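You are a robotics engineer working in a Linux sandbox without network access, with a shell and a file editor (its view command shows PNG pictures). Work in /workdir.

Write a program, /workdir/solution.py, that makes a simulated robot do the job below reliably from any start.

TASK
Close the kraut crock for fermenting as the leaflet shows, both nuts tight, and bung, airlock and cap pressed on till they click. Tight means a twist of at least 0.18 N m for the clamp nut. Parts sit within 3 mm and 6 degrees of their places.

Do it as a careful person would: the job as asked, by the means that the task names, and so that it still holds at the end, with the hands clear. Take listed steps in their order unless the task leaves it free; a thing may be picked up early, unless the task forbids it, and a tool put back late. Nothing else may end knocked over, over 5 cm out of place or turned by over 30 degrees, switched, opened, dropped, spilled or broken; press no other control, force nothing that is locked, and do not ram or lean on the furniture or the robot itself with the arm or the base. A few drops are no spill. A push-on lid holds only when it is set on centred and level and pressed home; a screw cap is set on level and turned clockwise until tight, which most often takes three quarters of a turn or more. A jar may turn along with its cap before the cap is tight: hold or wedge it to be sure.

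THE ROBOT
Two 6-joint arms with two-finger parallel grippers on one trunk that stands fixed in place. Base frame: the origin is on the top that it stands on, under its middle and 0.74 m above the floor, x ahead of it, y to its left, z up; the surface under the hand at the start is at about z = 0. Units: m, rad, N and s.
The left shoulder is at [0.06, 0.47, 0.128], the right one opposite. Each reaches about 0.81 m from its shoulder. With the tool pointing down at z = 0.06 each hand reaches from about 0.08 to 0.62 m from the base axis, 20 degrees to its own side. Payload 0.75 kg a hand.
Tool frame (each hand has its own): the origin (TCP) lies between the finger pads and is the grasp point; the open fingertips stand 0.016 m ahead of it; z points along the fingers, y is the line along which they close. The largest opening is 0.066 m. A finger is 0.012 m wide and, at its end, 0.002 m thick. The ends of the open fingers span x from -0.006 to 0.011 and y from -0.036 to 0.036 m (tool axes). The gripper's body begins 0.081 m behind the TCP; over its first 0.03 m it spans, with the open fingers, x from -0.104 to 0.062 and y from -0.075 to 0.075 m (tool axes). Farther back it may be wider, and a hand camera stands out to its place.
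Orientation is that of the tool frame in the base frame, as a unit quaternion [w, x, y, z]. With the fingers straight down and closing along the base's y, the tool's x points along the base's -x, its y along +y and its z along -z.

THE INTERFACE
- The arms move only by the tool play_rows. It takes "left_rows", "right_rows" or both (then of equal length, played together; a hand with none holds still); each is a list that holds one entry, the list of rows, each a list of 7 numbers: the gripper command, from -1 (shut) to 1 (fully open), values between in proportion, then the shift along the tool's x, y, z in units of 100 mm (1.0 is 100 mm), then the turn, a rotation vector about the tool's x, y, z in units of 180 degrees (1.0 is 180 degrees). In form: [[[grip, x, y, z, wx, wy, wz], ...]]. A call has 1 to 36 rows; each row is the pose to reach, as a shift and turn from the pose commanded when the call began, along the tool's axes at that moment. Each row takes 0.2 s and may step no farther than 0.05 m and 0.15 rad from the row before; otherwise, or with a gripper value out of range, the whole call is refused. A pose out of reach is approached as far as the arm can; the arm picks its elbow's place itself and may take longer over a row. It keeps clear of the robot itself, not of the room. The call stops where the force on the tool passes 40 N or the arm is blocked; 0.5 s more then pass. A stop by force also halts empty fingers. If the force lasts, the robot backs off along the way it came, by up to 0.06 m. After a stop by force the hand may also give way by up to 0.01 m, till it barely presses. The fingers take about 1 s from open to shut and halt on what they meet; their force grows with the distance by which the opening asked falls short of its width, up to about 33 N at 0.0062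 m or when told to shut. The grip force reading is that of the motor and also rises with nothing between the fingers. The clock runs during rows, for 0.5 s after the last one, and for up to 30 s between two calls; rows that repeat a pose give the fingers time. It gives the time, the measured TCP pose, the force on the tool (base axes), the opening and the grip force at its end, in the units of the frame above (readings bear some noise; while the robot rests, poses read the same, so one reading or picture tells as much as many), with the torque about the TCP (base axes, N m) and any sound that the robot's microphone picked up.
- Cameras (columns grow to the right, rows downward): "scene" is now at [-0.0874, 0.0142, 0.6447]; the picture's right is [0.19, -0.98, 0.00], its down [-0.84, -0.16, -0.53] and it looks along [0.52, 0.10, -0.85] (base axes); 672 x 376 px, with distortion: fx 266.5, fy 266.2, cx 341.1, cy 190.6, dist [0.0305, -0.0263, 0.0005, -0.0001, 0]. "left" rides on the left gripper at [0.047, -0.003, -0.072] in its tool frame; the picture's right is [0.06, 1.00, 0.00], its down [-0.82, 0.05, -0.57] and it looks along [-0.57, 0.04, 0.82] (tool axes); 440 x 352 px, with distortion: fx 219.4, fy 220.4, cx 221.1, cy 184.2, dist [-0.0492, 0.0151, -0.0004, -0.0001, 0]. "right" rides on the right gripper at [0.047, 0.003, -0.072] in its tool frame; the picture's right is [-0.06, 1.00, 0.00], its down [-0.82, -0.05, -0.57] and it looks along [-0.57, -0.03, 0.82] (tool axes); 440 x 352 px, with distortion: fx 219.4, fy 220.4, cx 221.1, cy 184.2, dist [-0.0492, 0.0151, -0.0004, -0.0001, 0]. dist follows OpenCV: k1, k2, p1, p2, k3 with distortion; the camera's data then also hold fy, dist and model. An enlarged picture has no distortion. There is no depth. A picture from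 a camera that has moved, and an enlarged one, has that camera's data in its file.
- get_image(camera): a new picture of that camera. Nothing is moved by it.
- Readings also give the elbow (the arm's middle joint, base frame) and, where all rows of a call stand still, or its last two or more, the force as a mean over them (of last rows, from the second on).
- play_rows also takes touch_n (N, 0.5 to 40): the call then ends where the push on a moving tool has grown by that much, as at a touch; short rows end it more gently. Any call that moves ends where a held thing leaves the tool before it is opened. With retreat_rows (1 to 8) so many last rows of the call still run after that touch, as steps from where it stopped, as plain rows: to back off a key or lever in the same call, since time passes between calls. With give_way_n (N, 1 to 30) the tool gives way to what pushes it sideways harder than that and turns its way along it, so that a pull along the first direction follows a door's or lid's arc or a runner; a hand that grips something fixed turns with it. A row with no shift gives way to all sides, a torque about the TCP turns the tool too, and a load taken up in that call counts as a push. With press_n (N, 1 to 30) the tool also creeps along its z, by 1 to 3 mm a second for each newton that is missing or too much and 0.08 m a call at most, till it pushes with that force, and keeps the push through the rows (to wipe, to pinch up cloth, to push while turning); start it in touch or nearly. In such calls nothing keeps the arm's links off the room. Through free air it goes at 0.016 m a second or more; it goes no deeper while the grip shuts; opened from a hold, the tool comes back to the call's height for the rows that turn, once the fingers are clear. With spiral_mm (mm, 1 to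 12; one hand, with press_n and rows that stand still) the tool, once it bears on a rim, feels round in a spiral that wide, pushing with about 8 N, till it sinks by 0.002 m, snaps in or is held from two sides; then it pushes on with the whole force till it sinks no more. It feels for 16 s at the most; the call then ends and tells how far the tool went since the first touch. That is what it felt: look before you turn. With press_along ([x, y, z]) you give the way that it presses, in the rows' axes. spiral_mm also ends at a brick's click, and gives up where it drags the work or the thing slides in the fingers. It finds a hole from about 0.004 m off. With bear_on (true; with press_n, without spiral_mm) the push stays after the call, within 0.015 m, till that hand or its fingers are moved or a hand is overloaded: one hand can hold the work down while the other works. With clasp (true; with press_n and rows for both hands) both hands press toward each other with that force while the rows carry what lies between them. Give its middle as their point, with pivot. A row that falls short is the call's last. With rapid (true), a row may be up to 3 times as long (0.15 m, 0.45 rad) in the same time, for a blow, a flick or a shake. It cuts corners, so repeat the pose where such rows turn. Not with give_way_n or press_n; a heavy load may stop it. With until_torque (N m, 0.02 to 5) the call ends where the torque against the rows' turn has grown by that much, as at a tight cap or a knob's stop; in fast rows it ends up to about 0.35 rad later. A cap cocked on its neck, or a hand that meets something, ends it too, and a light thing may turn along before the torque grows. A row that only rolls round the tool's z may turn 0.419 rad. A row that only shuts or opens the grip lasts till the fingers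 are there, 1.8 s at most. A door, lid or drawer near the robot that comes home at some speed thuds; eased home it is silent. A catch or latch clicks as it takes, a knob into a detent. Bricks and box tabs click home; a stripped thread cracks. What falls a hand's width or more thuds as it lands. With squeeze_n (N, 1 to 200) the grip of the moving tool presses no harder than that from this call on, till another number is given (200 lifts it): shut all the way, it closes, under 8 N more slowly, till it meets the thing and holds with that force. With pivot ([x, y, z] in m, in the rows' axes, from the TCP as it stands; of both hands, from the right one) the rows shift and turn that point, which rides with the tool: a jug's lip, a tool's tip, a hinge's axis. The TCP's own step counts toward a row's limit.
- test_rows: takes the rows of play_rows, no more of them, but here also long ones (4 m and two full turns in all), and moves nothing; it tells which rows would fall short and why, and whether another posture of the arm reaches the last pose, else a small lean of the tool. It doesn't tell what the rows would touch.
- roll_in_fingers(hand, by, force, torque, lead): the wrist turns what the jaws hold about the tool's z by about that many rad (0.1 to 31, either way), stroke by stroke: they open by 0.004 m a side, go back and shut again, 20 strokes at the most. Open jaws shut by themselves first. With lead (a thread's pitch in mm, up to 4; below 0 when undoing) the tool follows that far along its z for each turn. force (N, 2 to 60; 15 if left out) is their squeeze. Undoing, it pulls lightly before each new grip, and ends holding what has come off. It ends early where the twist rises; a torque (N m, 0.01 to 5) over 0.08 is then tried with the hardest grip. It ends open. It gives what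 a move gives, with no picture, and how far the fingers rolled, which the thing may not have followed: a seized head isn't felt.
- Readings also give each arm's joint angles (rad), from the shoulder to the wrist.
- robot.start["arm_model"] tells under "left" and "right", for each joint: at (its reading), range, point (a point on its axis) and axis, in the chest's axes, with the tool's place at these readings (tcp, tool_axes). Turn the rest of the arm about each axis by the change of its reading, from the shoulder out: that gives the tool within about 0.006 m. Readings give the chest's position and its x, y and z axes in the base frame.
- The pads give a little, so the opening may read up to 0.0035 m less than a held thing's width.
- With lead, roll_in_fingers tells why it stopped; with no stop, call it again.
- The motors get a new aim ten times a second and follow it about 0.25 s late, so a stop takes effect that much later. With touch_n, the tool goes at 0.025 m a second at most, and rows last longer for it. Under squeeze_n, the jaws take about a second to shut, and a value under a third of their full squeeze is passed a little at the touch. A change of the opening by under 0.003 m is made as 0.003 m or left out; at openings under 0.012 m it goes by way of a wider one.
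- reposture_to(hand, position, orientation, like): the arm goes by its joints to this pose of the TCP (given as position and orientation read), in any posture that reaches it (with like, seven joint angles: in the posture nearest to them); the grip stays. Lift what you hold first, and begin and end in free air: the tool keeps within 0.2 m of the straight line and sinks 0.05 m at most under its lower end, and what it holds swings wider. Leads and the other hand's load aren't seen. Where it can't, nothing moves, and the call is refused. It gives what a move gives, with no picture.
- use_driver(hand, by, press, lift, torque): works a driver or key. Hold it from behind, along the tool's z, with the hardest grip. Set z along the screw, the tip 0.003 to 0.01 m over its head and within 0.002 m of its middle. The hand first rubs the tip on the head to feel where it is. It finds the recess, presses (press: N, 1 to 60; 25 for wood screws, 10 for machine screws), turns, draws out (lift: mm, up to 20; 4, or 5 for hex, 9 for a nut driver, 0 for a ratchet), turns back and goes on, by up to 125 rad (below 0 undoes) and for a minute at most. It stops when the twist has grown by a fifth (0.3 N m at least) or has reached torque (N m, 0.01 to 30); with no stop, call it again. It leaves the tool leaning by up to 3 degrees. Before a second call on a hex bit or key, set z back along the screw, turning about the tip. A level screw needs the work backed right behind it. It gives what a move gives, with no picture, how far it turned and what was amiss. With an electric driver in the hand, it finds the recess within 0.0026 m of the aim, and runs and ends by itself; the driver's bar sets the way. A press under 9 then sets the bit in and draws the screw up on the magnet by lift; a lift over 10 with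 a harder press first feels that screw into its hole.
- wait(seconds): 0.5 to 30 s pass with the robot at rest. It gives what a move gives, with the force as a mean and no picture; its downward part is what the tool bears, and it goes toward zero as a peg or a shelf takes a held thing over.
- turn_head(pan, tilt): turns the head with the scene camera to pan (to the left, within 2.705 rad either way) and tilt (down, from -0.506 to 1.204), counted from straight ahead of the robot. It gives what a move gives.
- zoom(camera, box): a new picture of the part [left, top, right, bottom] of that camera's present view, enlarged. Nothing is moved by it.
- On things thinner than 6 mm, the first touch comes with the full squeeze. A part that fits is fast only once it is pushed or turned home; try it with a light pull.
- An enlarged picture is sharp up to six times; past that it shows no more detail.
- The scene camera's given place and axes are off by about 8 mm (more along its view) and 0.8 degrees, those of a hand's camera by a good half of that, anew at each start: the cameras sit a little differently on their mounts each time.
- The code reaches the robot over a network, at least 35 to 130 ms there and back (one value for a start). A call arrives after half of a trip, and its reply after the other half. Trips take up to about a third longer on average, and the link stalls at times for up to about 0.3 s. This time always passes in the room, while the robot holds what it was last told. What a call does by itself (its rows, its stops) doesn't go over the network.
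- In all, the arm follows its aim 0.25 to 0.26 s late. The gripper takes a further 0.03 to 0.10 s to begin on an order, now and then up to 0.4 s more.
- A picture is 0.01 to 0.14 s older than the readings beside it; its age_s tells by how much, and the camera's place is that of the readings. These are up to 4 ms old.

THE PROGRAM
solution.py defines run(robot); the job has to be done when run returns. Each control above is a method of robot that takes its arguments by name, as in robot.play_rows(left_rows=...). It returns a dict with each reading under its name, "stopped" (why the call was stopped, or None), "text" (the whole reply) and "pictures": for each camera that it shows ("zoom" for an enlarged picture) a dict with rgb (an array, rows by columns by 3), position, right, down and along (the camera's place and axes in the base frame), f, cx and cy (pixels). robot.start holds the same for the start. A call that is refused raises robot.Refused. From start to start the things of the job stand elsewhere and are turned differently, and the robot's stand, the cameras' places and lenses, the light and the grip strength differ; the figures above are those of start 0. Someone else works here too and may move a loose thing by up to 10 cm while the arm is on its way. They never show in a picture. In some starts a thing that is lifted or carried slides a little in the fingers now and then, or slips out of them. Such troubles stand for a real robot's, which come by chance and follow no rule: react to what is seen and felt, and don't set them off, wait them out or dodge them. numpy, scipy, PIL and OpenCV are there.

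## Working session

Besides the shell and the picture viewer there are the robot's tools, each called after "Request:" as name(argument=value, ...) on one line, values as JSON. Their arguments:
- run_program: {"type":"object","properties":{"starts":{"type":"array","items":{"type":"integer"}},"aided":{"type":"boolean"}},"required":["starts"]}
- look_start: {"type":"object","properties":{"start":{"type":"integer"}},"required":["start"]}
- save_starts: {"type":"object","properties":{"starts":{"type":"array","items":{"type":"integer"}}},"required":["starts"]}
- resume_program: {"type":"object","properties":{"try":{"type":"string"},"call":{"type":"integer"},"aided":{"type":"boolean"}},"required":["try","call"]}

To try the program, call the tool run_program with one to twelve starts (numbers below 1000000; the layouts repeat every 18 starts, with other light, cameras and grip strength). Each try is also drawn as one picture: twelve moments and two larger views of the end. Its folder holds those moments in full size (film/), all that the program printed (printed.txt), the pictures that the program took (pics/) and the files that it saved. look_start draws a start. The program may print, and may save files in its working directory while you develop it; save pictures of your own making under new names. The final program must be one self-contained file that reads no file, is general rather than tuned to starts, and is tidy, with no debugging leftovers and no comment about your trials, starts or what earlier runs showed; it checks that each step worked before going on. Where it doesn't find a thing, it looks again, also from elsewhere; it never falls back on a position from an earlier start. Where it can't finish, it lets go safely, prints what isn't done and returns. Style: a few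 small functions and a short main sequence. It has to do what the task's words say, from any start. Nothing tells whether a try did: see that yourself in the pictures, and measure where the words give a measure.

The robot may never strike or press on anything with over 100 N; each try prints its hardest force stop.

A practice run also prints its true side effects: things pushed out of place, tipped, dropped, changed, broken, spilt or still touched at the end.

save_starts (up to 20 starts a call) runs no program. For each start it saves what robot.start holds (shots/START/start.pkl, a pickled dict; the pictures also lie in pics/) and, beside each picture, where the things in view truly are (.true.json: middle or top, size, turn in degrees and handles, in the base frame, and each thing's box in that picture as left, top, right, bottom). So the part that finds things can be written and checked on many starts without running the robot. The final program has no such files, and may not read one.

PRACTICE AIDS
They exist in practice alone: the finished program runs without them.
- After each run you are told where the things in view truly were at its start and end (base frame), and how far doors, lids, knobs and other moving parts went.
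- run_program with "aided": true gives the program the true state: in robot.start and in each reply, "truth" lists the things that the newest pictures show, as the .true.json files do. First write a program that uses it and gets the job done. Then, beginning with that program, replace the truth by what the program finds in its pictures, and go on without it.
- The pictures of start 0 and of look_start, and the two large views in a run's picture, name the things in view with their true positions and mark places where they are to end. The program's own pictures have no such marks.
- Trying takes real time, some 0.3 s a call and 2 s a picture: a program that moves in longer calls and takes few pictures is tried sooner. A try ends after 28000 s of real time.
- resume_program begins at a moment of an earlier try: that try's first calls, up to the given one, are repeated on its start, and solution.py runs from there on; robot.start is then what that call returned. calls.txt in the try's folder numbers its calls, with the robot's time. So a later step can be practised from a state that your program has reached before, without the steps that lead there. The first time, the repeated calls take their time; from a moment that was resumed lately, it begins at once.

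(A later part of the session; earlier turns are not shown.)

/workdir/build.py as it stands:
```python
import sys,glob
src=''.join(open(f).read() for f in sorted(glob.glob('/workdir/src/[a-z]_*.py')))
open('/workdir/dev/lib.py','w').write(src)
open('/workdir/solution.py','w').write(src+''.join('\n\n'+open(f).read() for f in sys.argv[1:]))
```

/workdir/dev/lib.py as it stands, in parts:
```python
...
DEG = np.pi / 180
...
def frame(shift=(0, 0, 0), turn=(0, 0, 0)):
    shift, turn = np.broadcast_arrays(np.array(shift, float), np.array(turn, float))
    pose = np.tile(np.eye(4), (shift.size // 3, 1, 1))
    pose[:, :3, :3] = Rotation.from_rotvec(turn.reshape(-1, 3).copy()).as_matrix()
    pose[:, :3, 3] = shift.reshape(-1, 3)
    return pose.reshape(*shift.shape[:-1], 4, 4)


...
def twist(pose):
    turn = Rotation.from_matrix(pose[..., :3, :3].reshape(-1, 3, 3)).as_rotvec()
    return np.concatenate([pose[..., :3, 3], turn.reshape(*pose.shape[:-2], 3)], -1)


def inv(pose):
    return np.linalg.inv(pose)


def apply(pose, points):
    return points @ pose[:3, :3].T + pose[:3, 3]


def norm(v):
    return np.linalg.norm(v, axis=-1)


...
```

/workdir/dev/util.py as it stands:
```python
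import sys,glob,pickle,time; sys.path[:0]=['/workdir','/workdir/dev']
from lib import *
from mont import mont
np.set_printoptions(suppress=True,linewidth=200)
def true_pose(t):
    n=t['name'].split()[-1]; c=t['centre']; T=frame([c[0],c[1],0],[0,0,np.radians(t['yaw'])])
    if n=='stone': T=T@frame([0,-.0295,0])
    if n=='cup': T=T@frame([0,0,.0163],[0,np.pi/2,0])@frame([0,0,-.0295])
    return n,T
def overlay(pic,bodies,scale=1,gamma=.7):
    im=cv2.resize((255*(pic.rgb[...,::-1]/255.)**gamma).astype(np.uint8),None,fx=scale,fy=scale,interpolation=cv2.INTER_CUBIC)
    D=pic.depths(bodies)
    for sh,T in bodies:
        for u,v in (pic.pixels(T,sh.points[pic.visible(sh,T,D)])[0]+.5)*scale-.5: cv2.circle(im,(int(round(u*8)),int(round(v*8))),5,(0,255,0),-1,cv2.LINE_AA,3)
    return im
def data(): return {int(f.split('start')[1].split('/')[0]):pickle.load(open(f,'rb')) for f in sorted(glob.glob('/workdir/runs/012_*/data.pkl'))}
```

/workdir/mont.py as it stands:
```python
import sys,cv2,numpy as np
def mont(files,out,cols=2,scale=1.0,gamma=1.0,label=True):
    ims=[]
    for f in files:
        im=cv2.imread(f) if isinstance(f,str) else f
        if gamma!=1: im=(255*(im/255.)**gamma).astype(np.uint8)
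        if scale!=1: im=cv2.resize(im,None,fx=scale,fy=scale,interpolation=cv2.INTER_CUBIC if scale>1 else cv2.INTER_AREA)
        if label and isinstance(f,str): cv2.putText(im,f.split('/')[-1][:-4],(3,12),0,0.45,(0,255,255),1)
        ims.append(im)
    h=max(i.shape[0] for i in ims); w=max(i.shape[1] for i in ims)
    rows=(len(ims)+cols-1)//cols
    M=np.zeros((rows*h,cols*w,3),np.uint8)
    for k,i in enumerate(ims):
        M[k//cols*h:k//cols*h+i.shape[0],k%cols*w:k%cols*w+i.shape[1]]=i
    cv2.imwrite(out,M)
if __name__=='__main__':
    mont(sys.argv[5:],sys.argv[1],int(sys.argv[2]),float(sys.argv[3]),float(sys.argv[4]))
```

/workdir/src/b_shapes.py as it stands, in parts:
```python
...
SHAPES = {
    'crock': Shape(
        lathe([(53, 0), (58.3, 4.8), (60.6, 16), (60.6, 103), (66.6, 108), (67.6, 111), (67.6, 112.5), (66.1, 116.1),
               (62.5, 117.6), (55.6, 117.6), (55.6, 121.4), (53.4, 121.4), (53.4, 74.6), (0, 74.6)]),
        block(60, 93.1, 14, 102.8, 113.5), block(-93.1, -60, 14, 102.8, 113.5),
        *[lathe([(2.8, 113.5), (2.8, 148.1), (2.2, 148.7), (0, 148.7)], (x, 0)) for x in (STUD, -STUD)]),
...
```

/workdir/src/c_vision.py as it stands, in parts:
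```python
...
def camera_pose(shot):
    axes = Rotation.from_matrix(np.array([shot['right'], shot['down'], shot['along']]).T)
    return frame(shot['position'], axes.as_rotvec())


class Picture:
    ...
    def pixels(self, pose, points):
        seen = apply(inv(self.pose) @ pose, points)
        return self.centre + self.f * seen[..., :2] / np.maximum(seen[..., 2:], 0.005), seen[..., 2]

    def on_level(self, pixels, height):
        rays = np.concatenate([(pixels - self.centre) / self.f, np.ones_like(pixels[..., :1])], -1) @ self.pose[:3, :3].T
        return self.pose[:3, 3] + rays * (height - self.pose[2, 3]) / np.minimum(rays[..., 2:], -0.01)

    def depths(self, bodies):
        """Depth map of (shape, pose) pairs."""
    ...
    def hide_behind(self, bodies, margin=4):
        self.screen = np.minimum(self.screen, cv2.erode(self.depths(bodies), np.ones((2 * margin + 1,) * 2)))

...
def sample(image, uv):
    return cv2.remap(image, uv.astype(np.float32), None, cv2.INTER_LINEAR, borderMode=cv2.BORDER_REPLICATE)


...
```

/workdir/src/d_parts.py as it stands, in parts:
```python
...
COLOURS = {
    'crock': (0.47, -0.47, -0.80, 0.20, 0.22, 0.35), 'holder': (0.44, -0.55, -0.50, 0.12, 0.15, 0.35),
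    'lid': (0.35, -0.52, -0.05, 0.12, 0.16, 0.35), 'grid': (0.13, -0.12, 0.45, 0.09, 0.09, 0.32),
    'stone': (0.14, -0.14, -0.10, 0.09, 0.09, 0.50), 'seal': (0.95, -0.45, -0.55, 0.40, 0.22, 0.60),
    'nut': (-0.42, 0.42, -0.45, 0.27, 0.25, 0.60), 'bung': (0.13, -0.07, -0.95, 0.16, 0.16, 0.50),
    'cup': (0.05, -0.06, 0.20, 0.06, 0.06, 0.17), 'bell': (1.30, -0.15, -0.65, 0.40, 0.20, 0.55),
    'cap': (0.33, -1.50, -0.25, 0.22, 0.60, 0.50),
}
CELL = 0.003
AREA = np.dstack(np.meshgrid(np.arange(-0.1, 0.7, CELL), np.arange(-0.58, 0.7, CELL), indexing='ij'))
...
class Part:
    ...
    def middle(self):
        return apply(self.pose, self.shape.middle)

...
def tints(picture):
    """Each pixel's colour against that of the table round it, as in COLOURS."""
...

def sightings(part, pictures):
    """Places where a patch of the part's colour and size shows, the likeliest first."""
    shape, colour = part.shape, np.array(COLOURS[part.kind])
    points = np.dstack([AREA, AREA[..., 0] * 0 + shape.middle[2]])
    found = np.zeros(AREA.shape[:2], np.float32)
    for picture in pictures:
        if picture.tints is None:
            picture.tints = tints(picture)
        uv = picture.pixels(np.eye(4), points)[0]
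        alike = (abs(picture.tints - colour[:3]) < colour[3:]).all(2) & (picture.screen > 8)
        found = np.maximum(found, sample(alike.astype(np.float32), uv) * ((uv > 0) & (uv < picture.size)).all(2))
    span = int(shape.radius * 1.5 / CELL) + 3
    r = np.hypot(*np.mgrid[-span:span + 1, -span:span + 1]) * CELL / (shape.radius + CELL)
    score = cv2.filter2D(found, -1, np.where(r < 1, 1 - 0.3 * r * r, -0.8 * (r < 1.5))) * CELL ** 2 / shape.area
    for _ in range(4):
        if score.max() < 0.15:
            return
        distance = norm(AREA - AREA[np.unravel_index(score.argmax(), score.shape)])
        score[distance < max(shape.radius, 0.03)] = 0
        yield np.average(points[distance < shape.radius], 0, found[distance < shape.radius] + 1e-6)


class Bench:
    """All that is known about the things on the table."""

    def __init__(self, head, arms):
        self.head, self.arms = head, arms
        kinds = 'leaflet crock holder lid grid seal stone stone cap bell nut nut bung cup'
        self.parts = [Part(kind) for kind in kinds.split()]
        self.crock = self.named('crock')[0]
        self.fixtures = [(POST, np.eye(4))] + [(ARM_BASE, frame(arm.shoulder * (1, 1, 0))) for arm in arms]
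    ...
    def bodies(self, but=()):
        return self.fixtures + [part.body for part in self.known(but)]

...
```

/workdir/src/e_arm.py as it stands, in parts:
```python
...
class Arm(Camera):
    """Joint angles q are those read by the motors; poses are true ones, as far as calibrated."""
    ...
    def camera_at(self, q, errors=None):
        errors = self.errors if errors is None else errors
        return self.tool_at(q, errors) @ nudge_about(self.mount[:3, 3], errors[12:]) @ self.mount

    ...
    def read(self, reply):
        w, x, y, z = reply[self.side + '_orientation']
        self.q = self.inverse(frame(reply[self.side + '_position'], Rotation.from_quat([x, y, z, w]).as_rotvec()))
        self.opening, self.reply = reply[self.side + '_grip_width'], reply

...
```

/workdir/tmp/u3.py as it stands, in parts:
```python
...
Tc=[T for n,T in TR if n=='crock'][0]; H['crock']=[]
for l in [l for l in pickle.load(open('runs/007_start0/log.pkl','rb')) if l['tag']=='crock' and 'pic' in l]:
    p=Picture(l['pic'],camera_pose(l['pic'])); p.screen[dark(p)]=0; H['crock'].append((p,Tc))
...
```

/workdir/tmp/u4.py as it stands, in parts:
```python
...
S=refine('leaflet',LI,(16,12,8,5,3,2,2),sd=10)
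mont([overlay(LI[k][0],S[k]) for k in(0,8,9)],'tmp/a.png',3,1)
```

Request:
run_program(starts=[37,49,52])

```text
start 37: the program ran to its end; ended at 103 s after 89 calls; force stops 0; side effects: none; picture: runs/013_start37/film.png
truly, at the start (base frame, m): kraut crock middle [0.461, 0.095, 0.075], turned 88.0 degrees; pressing grid middle [0.232, 0.26, 0.019], turned 97.0 degrees; weight stone middle [0.35, 0.167, 0.016], turned -88.0 degrees; weight stone middle [0.422, 0.331, 0.016], turned 18.0 degrees; rubber seal middle [0.333, 0.573, 0.004], turned -20.0 degrees; crock lid middle [0.472, -0.156, 0.013], turned 90.0 degrees; airlock bell middle [0.345, -0.22, 0.015], turned -108.0 degrees; clamp nut middle [0.568, 0.203, 0.008], turned -91.0 degrees; clamp nut middle [0.153, 0.05, 0.008], turned 45.0 degrees; rubber bung middle [0.245, 0.108, 0.012], turned 124.0 degrees; airlock cup middle [0.308, -0.149, 0.017], turned 40.0 degrees; dust cap middle [0.187, -0.159, 0.006], turned 2.0 degrees; airlock holder middle [0.285, -0.02, 0.012], turned -90.0 degrees; kraut crock leaflet middle [0.699, 0.153, 0.133], turned -91.0 degrees
truly, at the end (base frame, m): kraut crock middle [0.461, 0.095, 0.075], turned 88.0 degrees; pressing grid middle [0.232, 0.26, 0.019], turned 97.0 degrees; weight stone middle [0.35, 0.167, 0.016], turned -88.0 degrees; weight stone middle [0.422, 0.331, 0.016], turned 18.0 degrees; rubber seal middle [0.333, 0.573, 0.004], turned -20.0 degrees; crock lid middle [0.472, -0.156, 0.013], turned 90.0 degrees; airlock bell middle [0.345, -0.22, 0.015], turned -108.0 degrees; clamp nut middle [0.568, 0.203, 0.008], turned -91.0 degrees; clamp nut middle [0.153, 0.05, 0.008], turned 45.0 degrees; rubber bung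 middle [0.245, 0.108, 0.012], turned 124.0 degrees; airlock cup middle [0.308, -0.149, 0.017], turned 40.0 degrees; dust cap middle [0.187, -0.159, 0.006], turned 2.0 degrees
cpu 30 missing ['nut'] [6, 6]

start 49: the program ran to its end; ended at 99 s after 88 calls; force stops 0; side effects: none; picture: runs/013_start49/film.png
truly, at the start (base frame, m): kraut crock middle [0.398, 0.043, 0.075], turned -90.0 degrees; pressing grid middle [0.193, 0.149, 0.019], turned -138.0 degrees; weight stone middle [0.484, 0.233, 0.016], turned 121.0 degrees; weight stone middle [0.456, 0.367, 0.016], turned 156.0 degrees; rubber seal middle [0.268, 0.396, 0.004], turned -8.0 degrees; crock lid middle [0.446, -0.178, 0.013], turned 86.0 degrees; airlock bell middle [0.29, -0.281, 0.015], turned 18.0 degrees; clamp nut middle [0.095, -0.01, 0.008], turned -75.0 degrees; rubber bung middle [0.54, 0.059, 0.012], turned 168.0 degrees; airlock cup middle [0.153, -0.155, 0.017], turned 8.0 degrees; dust cap middle [0.208, -0.325, 0.006], turned 140.0 degrees; airlock holder middle [0.285, -0.12, 0.012], turned -90.0 degrees; kraut crock leaflet middle [0.693, 0.006, 0.133], turned -91.0 degrees
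truly, at the end (base frame, m): kraut crock middle [0.398, 0.043, 0.075], turned -90.0 degrees; pressing grid middle [0.193, 0.149, 0.019], turned -138.0 degrees; weight stone middle [0.484, 0.233, 0.016], turned 121.0 degrees; weight stone middle [0.456, 0.367, 0.016], turned 156.0 degrees; rubber seal middle [0.268, 0.396, 0.004], turned -8.0 degrees; crock lid middle [0.446, -0.178, 0.013], turned 86.0 degrees; airlock bell middle [0.29, -0.281, 0.015], turned 18.0 degrees; clamp nut middle [0.095, -0.01, 0.008], turned -75.0 degrees; rubber bung middle [0.54, 0.059, 0.012], turned 168.0 degrees; airlock cup middle [0.153, -0.155, 0.017], turned 8.0 degrees; dust cap middle [0.208, -0.325, 0.006], turned 140.0 degrees; airlock holder middle [0.285, -0.12, 0.012], turned -90.0 degrees
cpu 29 missing [] [6, 6]

start 52: the program ran to its end; ended at 119 s after 108 calls; force stops 0; side effects: none; picture: runs/013_start52/film.png
truly, at the start (base frame, m): kraut crock middle [0.379, -0.094, 0.075], turned -97.0 degrees; pressing grid middle [0.02, 0.155, 0.019], turned 22.0 degrees; weight stone middle [0.297, 0.088, 0.016], turned 149.0 degrees; weight stone middle [0.403, 0.272, 0.016], turned 161.0 degrees; rubber seal middle [0.207, 0.346, 0.004], turned 128.0 degrees; crock lid middle [0.308, -0.35, 0.013], turned -84.0 degrees; airlock bell middle [0.027, -0.227, 0.015], turned 44.0 degrees; clamp nut middle [0.389, 0.114, 0.008], turned -89.0 degrees; clamp nut middle [0.137, -0.105, 0.008], turned 127.0 degrees; rubber bung middle [0.135, -0.254, 0.012], turned 107.0 degrees; airlock cup middle [0.148, 0.004, 0.017], turned 100.0 degrees; dust cap middle [0.179, -0.395, 0.006], turned 153.0 degrees; airlock holder middle [0.185, -0.22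, 0.012], turned -90.0 degrees; kraut crock leaflet middle [0.59, -0.023, 0.133], turned -91.0 degrees
truly, at the end (base frame, m): kraut crock middle [0.379, -0.094, 0.075], turned -97.0 degrees; pressing grid middle [0.02, 0.155, 0.019], turned 22.0 degrees; weight stone middle [0.297, 0.088, 0.016], turned 149.0 degrees; weight stone middle [0.403, 0.272, 0.016], turned 161.0 degrees; rubber seal middle [0.207, 0.346, 0.004], turned 128.0 degrees; crock lid middle [0.308, -0.35, 0.013], turned -84.0 degrees; airlock bell middle [0.027, -0.227, 0.015], turned 44.0 degrees; clamp nut middle [0.389, 0.114, 0.008], turned -89.0 degrees; clamp nut middle [0.137, -0.105, 0.008], turned 127.0 degrees; rubber bung middle [0.135, -0.254, 0.012], turned 107.0 degrees; airlock cup middle [0.148, 0.004, 0.017], turned 100.0 degrees; dust cap middle [0.179, -0.395, 0.006], turned 153.0 degrees; airlock holder middle [0.185, -0.22, 0.012], turned -90.0 degrees
cpu 39 missing ['cup'] [6, 5]
```

```bash
cd /workdir && cat >> dev/util.py <<'E'
def repic(d):
    p=Picture(dict(rgb=d['rgb'],f=d['f'],cx=d['centre'][0],cy=d['centre'][1]),d['pose']); p.screen=d['screen'].astype(np.float32); return p
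LAY=pickle.load(open('/workdir/tmp/layouts.pkl','rb'))
class Fake: start=pickle.load(open('/workdir/shots/0/start.pkl','rb'))
E
cat > tmp/u5.py <<'E'
import sys; sys.path[:0]=['dev']
from util import *
ims=[]
for f in sorted(glob.glob(sys.argv[1]+'/log.pkl')):
    L=pickle.load(open(f,'rb')); s=int(f.split('start')[1].split('/')[0]); TR=[true_pose(t) for t in LAY[s%18]]
    out=[]
    for k,T in L['parts']:
        if T is None: out.append(k+' NONE'); continue
        m=apply(T,SHAPES[k].middle); c=[apply(G,SHAPES[k].middle)-m for n,G in TR if n==k]
        out.append(k+str(np.round(min(c,key=norm)*1e3).astype(int)) if c else k+'?')
    print(s,*out)
    print('  q',*['%s %.2f'%(l[1],l[4]) for l in L['log'] if l[0]=='id'][:44])
    for side,(e,me,S,mount) in zip(('left','right'),L['arms']):
        a=Arm(Fake,side); a.mount=mount; a.errors=e
        R=np.array([twist(M@a.camera_at(q)) for q,M,W in S]); print('  ',np.round(np.degrees(e[:6]),1),np.round(e[6:9]*1e3,1),np.round(me[:3]*1e3,1),np.round((e[12:15]-me[:3])*1e3,1),'res',np.round(norm(R[:,:3])*1e3,1),np.round(np.degrees(norm(R[:,3:])),2))
    for l in L['log']:
        if l[0]=='id' and l[1] in('cup','nut') and len(ims)<16 and s!=49: ims.append(overlay(repic(l[2]),[(SHAPES[l[1]],l[3])])[:,-560:][:,:440])
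mont(ims,'tmp/a.png',6,.7)
E
rm -f tmp/a.png; python3 tmp/u5.py 'runs/013*'
```

```text
37 leaflet? crock[-4  7  0] holder[-3  5  0] lid[-2  7  0] grid[-6  5  0] seal[-9  6  0] stone[-5  6  0] stone[-6  5  1] cap[-2  4  0] bell[-1  7  0] nut[-4  4  0] nut NONE bung[-4  5  0] cup[0 8 0]
  q leaflet 0.86 crock 0.66 holder 1.00 lid 0.96 grid 0.82 seal 0.83 stone 0.22 stone 0.22 stone 0.82 stone 0.22 stone 0.22 stone 0.21 stone 0.21 cap 1.00 bell 1.00 bell 0.56 nut 0.73 nut 0.27 bung 0.78 bung 0.28 cup 0.04 cup 0.08 cup 0.00 cup 0.00 cup 0.01 cup 0.19 cup 0.09 cup 0.12 stone 0.27 stone 0.28 stone 0.27 stone 0.27 cup 0.04 cup 0.45 stone 0.27 stone 0.27 stone 0.28 stone 0.27 stone 0.21 stone 0.32 stone 0.18 stone 0.17 stone 0.85
   [ 0.6 -0.1 -0.1 -2.3 -0.3  2.1] [ 3.7 -0.4  0.6] [-1.9 -1.8 -3.1] [-0.1  0.5  0.2] res [0.7 2.2 1.6 1.3 1.7 0.8] [0.08 0.31 0.27 0.14 0.32 0.12]
   [ 0.5 -0.2  0.5 -2.4 -2.1 -3.2] [-2.8 -0.8  0.7] [1.  1.8 0.9] [ 0.6  0.3 -0.2] res [4.3 2.4 1.  2.5 1.7 3.2] [0.68 0.3  0.14 0.35 0.33 0.71]
49 leaflet[-16 -11   0] crock[-14  -8   0] holder[-16  -7   0] lid[-17  -8   0] grid[-13  -6   0] seal[-11  -5   0] stone[-12  -8   0] stone[-10  -8   0] cap[-18  -6   0] bell[-18  -6   0] nut[-15  -5   0] nut[-424  -57    0] bung? cup[-15  -5   0]
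  q leaflet 0.95 crock 0.65 holder 0.99 lid 0.97 grid 0.79 seal 0.82 stone 0.31 stone 0.90 stone 0.31 stone 0.81 cap 1.00 bell 1.00 bell 0.54 nut 0.70 nut 0.32 bung 0.07 bung 0.08 bung 0.06 bung 0.26 bung 0.07 bung 0.13 bung 0.16 bung 0.31 cup 0.03 cup 0.00 cup 0.04 cup 0.04 cup 0.00 cup 0.00 cup 0.00 cup 0.11 nut 0.73 nut 0.37 bung 0.20 bung 0.31 bung 0.07 bung 0.11 bung 0.10 bung 0.15 bung 0.21 bung 0.19 cup 0.22 cup 0.51 bung 0.07
   [ 1.7 -0.3 -0.1 -0.4  2.3 -3.5] [9.2 4.3 1.5] [-2.5  1.   1.2] [-1.7  0.7 -0.4] res [1.9 1.6 1.8 2.  2.  0.6] [0.32 0.03 0.27 0.3  0.24 0.22]
   [-0.9  0.2 -0.5  2.  -1.3  3.1] [6.2 2.4 0.1] [ 1.7 -2.1 -0.9] [-0.2 -0.3  0.2] res [0.1 0.7 1.5 1.8 1.7 0.4] [0.02 0.16 0.19 0.2  0.27 0.12]
52 leaflet[29  1  0] crock[-2  2  0] holder[-1  0  0] lid[0 3 0] grid[-5 -2  0] seal[-7  0  0] stone[-6  2  0] stone[-4  1  0] cap[0 1 0] bell[ 0 -1  0] nut[-5  2  0] nut[-2  0  0] bung[0 0 0] cup NONE
  q leaflet 0.81 crock 0.68 holder 0.99 lid 0.98 grid 0.05 grid 0.79 seal 0.83 stone 0.27 stone 0.22 stone 0.83 stone 0.27 stone 0.22 stone 0.94 cap 1.00 bell 0.94 bell 0.30 nut 0.72 nut 0.45 nut 0.64 nut 0.29 bung 0.79 bung 0.30 cup 0.03 cup 0.06 cup 0.00 cup 0.00 cup 0.07 cup 0.07 cup 0.00 cup 0.11 cup 0.07 cup 0.13 cup 0.00 cup 0.00 cup 0.05 cup 0.00 cup 0.00 cup 0.00 cup 0.00 cup 0.00 cup 0.00 cup 0.11 cup 0.00 cup 0.00
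   [ 0.1 -0.1 -0.   0.2  1.2  2. ] [5.3 1.4 0.6] [ 0.1 -0.8 -1.3] [ 0.  -0.3  0.1] res [2.9 1.  1.1 2.3 2.7 1.9] [0.5  0.17 0.16 0.51 0.49 0.26]
   [-0.   0.1 -0.1  0.8 -2.1  2.4] [-3.9  0.5  0.4] [1.  5.9 6.4] [-0.4  0.4 -0.2] res [1.7 0.7 1.2 1.1 0.6] [0.26 0.08 0.21 0.15 0.18]
```

```bash
cd /workdir && python3 - <<'E'
s=open('src/d_parts.py').read()
a=s.index("def sightings("); b=s.index("class Bench")
s=s[:a]+'''def from_above(pictures, colour, height):
    """Map over AREA of where the pictures show a colour; 0.5 where none of them can see."""
    points = np.dstack([AREA, AREA[..., 0] * 0 + height])
    alike, seen = np.zeros((2, *AREA.shape[:2]), np.float32)
    for picture in pictures:
        if picture.tints is None:
            picture.tints = tints(picture)
        uv = picture.pixels(np.eye(4), points)[0]
        shown = (sample(picture.screen, uv) > 8) & ((uv > 0) & (uv < picture.size)).all(2)
        alike += shown * sample((abs(picture.tints - colour[:3]) < colour[3:]).all(2).astype(np.float32), uv)
        seen += shown
    return alike / np.maximum(seen, 1), seen > 0


def sightings(part, pictures):
    """Places where a patch of the part's colour and size lies on the table, the likeliest first."""
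    shape = part.shape
    alike, seen = from_above(pictures, COLOURS[part.kind], shape.middle[2])
    other = np.maximum(alike, seen - from_above(pictures, TABLE, shape.middle[2])[0])
    span = int(shape.radius * 1.5 / CELL) + 5
    r = np.hypot(*np.mgrid[-span:span + 1, -span:span + 1]) * CELL / (shape.radius + CELL)
    ring = (r > 1.15) & (r <= r[0, span])
    score = np.minimum(cv2.filter2D(alike, -1, (r < 1) * (1 - 0.3 * r * r)) * CELL ** 2 / shape.area, 1.2)
    score *= np.maximum(0, 1 - 1.3 * cv2.filter2D(other, -1, ring / ring.sum())) ** 2
    for _ in range(3):
        if score.max() < 0.12:
            return
        distance = norm(AREA - AREA[np.unravel_index(score.argmax(), score.shape)])
        score[distance < max(shape.radius, 0.03)] = 0
        yield np.r_[np.average(AREA[distance < shape.radius], 0, alike[distance < shape.radius] + 1e-6), shape.middle[2]]


'''+s[b:]
s=s.replace("; 0.5 where none of them can see.",", and of where they see at all.")
s=s.replace("CELL = 0.003","TABLE = (0, 0, -0.2, 0.07, 0.07, 0.45)\nCELL = 0.003")
s=s.replace("'cup': (0.05, -0.06, 0.20, 0.06, 0.06, 0.17)","'cup': (0.05, -0.06, 0.25, 0.06, 0.06, 0.19)")
open('src/d_parts.py','w').write(s)
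E
python3 build.py; cat > tmp/u6.py <<'E'
import sys; sys.path[:0]=['dev']
from util import *
CAM,items=pickle.load(open('tmp/sceneitems.pkl','rb')); D=data(); ims=[]
arms=[Arm(Fake,s) for s in('left','right')]
LF={19:(.699,.153,-91),21:(.681,.006,-92),22:(.644,0,-90),26:(.62,-.038,-92),30:(.663,.152,-97),31:(.693,.006,-91),32:(.597,-.018,-90),34:(.59,-.023,-91)}
for s,d in D.items():
    b=Bench(None,arms); TR=[true_pose(t) for t in d['full']['truth']]
    pics=[Picture(z,camera_pose(z)) for z in d['scene']]; K=camera_pose(d['scene'][0])@inv(CAM[s])
    if s in LF: x,y,a=LF[s]; b.parts[0].pose=K@frame((x,y,0),(0,0,a*DEG))
    for p in pics: p.hide_behind(b.bodies())
    out=[]
    for part in b.parts[1:]:
        S=list(sightings(part,pics)); c=[K@T for n,T in TR if n==part.kind]
        if not c: out.append(part.kind+':-%d'%len(S)); continue
        E=np.array([[norm((apply(T,part.shape.middle)-x)[:2]) for T in c] for x in S]).reshape(len(S),len(c))
        hit=np.flatnonzero(E.min(1)<.012+part.shape.radius/4)
        out.append(part.kind+':%s/%d(%d)'%(hit[0] if len(hit) else 'X',len(S),E.min(1)[hit[0]]*1e3 if len(hit) else E.min(initial=.999)*1e3))
        if len(hit): T=c[E[hit[0]].argmin()]; TR=[(n,G) for n,G in TR if not np.allclose(K@G,T)]; [p.hide_behind([(part.shape,T)]) for p in pics]
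        if part.kind=='bung': a,seen=from_above(pics,COLOURS['cup'],.03); t=from_above(pics,TABLE,.03)[0]; ims.append((np.dstack([t*.5,a,seen*.3+a*.7])*255).astype(np.uint8)[::-1,::-1].copy())
    print(s,*out)
mont(ims,'tmp/a.png',4,1)
E
rm -f tmp/a.png; python3 tmp/u6.py
```

```text
19 crock:0/2(18) holder:-3 lid:0/3(2) grid:0/3(5) seal:0/3(8) stone:0/3(4) stone:0/3(1) cap:0/1(2) bell:0/3(3) nut:0/1(2) nut:X/0(999) bung:0/3(2) cup:2/3(10)
21 crock:0/2(9) holder:0/3(0) lid:0/3(8) grid:0/3(8) seal:0/3(5) stone:0/3(5) stone:X/0(999) cap:0/2(2) bell:0/3(0) nut:0/2(0) nut:0/1(0) bung:0/3(1) cup:0/3(12)
22 crock:0/3(22) holder:0/3(3) lid:0/3(4) grid:0/3(13) seal:0/3(7) stone:0/3(7) stone:1/3(11) cap:0/3(1) bell:0/3(3) nut:0/2(0) nut:0/1(1) bung:0/3(3) cup:1/3(18)
23 crock:1/2(17) holder:0/3(10) lid:0/3(0) grid:0/3(0) seal:0/3(12) stone:0/3(7) stone:0/3(4) cap:0/2(3) bell:0/3(4) nut:0/2(4) nut:0/1(6) bung:0/3(6) cup:0/3(8)
26 crock:0/2(16) holder:0/3(9) lid:0/3(0) grid:0/3(5) seal:0/3(9) stone:0/3(4) stone:0/3(4) cap:0/1(12) bell:0/3(1) nut:0/2(5) nut:0/1(3) bung:0/3(5) cup:1/3(6)
29 crock:0/1(19) holder:0/3(3) lid:0/3(7) grid:X/1(29) seal:0/3(10) stone:0/3(4) stone:0/3(7) cap:0/2(1) bell:0/3(1) nut:0/2(3) nut:0/1(6) bung:0/3(2) cup:0/3(10)
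30 crock:0/2(20) holder:-3 lid:0/3(2) grid:0/3(5) seal:0/3(0) stone:0/3(5) stone:0/3(4) cap:0/2(2) bell:0/2(1) nut:0/2(1) nut:0/1(2) bung:0/3(3) cup:X/3(204)
31 crock:0/2(20) holder:0/3(5) lid:0/3(2) grid:0/3(4) seal:0/3(3) stone:0/3(6) stone:0/3(6) cap:0/3(4) bell:0/3(7) nut:0/1(2) nut:-0 bung:X/3(140) cup:0/3(4)
32 crock:0/2(10) holder:0/3(11) lid:0/3(8) grid:0/3(1) seal:0/3(15) stone:0/3(2) stone:0/3(0) cap:0/3(6) bell:0/3(8) nut:0/2(6) nut:0/1(7) bung:0/3(5) cup:1/3(5)
34 crock:0/2(20) holder:0/3(2) lid:0/3(10) grid:0/3(4) seal:0/3(11) stone:0/3(7) stone:0/3(6) cap:0/3(8) bell:0/3(1) nut:0/2(2) nut:0/1(0) bung:0/2(2) cup:0/3(6)
```

View /workdir/tmp/a.png

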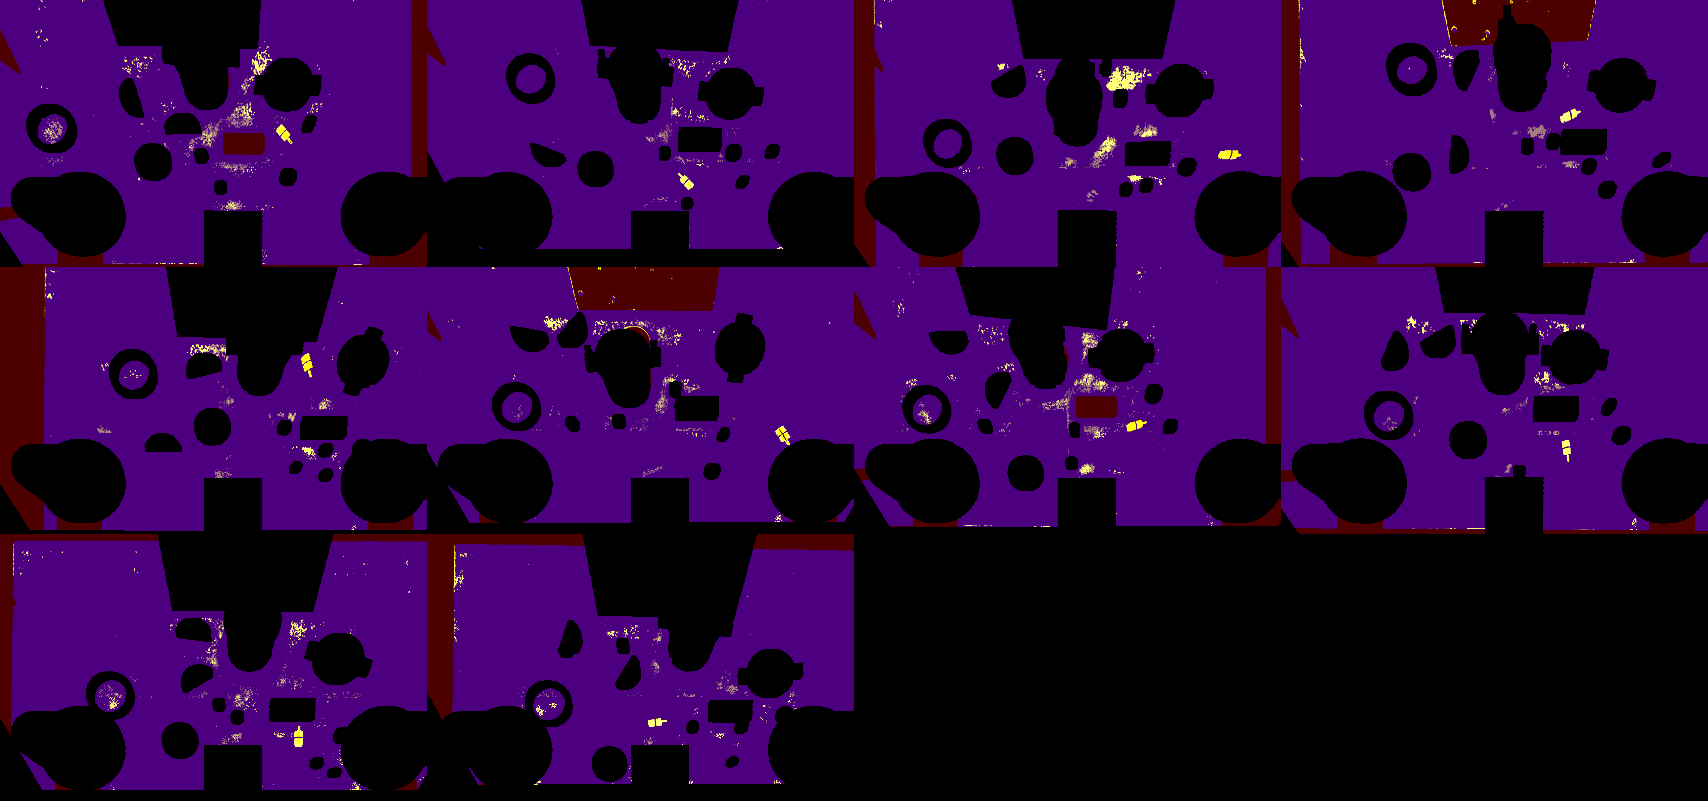

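```bash
cd /workdir && cat > tmp/u7.py <<'E'
import sys; sys.path[:0]=['dev']
from util import *
CAM,items=pickle.load(open('tmp/sceneitems.pkl','rb')); D=data(); C=[];F=[]
for s,d in D.items():
    TR=[true_pose(t) for t in d['full']['truth']]
    for z in d['scene']:
        p=Picture(z,CAM[s]); t=tints(p); m=cv2.erode((p.depths([(SHAPES[n],T) for n,T in TR if n=='cup'])<5).astype(np.uint8),np.ones((3,3)))>0
        if m.sum()>100: C.append(np.percentile(t[m],[15,50,85],axis=0).T.ravel())
        g=p.on_level(np.dstack(np.meshgrid(np.arange(672.),np.arange(378.))),0); b=(cv2.erode(p.depths([(SHAPES[n],T) for n,T in TR]),np.ones((9,9)))>5)&(g[...,0]>.2)&(g[...,0]<.5)&(abs(g[...,1])<.5)&(t[...,2]>.06)
        F.append(t[b])
print(np.round(C,2)[::2]); print(np.percentile(np.vstack(F),[5,50,95],axis=0).T.round(3))
for f in sorted(glob.glob('runs/013*/log.pkl')):
    L=pickle.load(open(f,'rb')); s=int(f.split('start')[1].split('/')[0]); T=[T for k,T in L['parts'] if k=='cup'][0]
    if T is None: continue
    for l in L['log']:
        if l[0]=='cal':
            p=repic(l[2]); p.pose=l[3]; p.screen[p.screen>.1]=9; t=tints(p); m=cv2.erode(((p.depths([(SHAPES['cup'],T)])<5)&(p.screen>5)).astype(np.uint8),np.ones((5,5)))>0
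            if m.sum()>100: print('hand',np.percentile(t[m],[15,50,85],axis=0).T.ravel().round(2))
E
python3 tmp/u7.py
```

```text
[[ 0.03  0.05  0.06 -0.07 -0.06 -0.04  0.    0.2   0.31]
 [ 0.01  0.03  0.04 -0.05 -0.04 -0.02 -0.02  0.16  0.23]
 [ 0.03  0.06  0.08 -0.07 -0.07 -0.04  0.    0.16  0.28]
 [ 0.01  0.03  0.04 -0.05 -0.05 -0.02 -0.08  0.07  0.16]
 [ 0.04  0.05  0.05 -0.06 -0.06 -0.05  0.06  0.21  0.29]
 [ 0.03  0.05  0.06 -0.08 -0.07 -0.04  0.    0.16  0.23]
 [ 0.02  0.04  0.05 -0.06 -0.06 -0.03 -0.04  0.13  0.21]
 [ 0.01  0.03  0.04 -0.06 -0.06 -0.02 -0.07  0.13  0.19]]
[[-0.008  0.005  0.018]
 [-0.011 -0.001  0.009]
 [ 0.061  0.069  0.101]]
hand [ 0.02  0.04  0.06 -0.06 -0.05 -0.02  0.13  0.24  0.43]
hand [ 0.03  0.04  0.05 -0.06 -0.05 -0.03  0.09  0.17  0.26]
hand [-0.01  0.01  0.02 -0.05 -0.04 -0.02 -0.12  0.07  0.17]
hand [ 0.02  0.03  0.05 -0.06 -0.05 -0.03  0.07  0.21  0.3 ]
hand [-0.02  0.    0.03 -0.03 -0.02  0.   -0.2   0.08  0.28]
hand [-0.01  0.01  0.04 -0.04 -0.03 -0.01 -0.1   0.12  0.29]
hand [ 0.    0.02  0.04 -0.05 -0.04 -0.01  0.01  0.17  0.34]
hand [ 0.01  0.03  0.03 -0.05 -0.04 -0.03 -0.08  0.15  0.22]
hand [ 0.02  0.03  0.04 -0.05 -0.04 -0.01  0.03  0.14  0.25]
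hand [ 0.01  0.03  0.04 -0.05 -0.04 -0.02 -0.04  0.09  0.21]
hand [-0.03 -0.01  0.01 -0.03 -0.02  0.   -0.12  0.05  0.14]
hand [-0.01  0.02  0.03 -0.04 -0.04  0.03 -0.1   0.14  0.19]
hand [-0.04 -0.01  0.01 -0.03 -0.02  0.   -0.16 -0.01  0.1 ]
```

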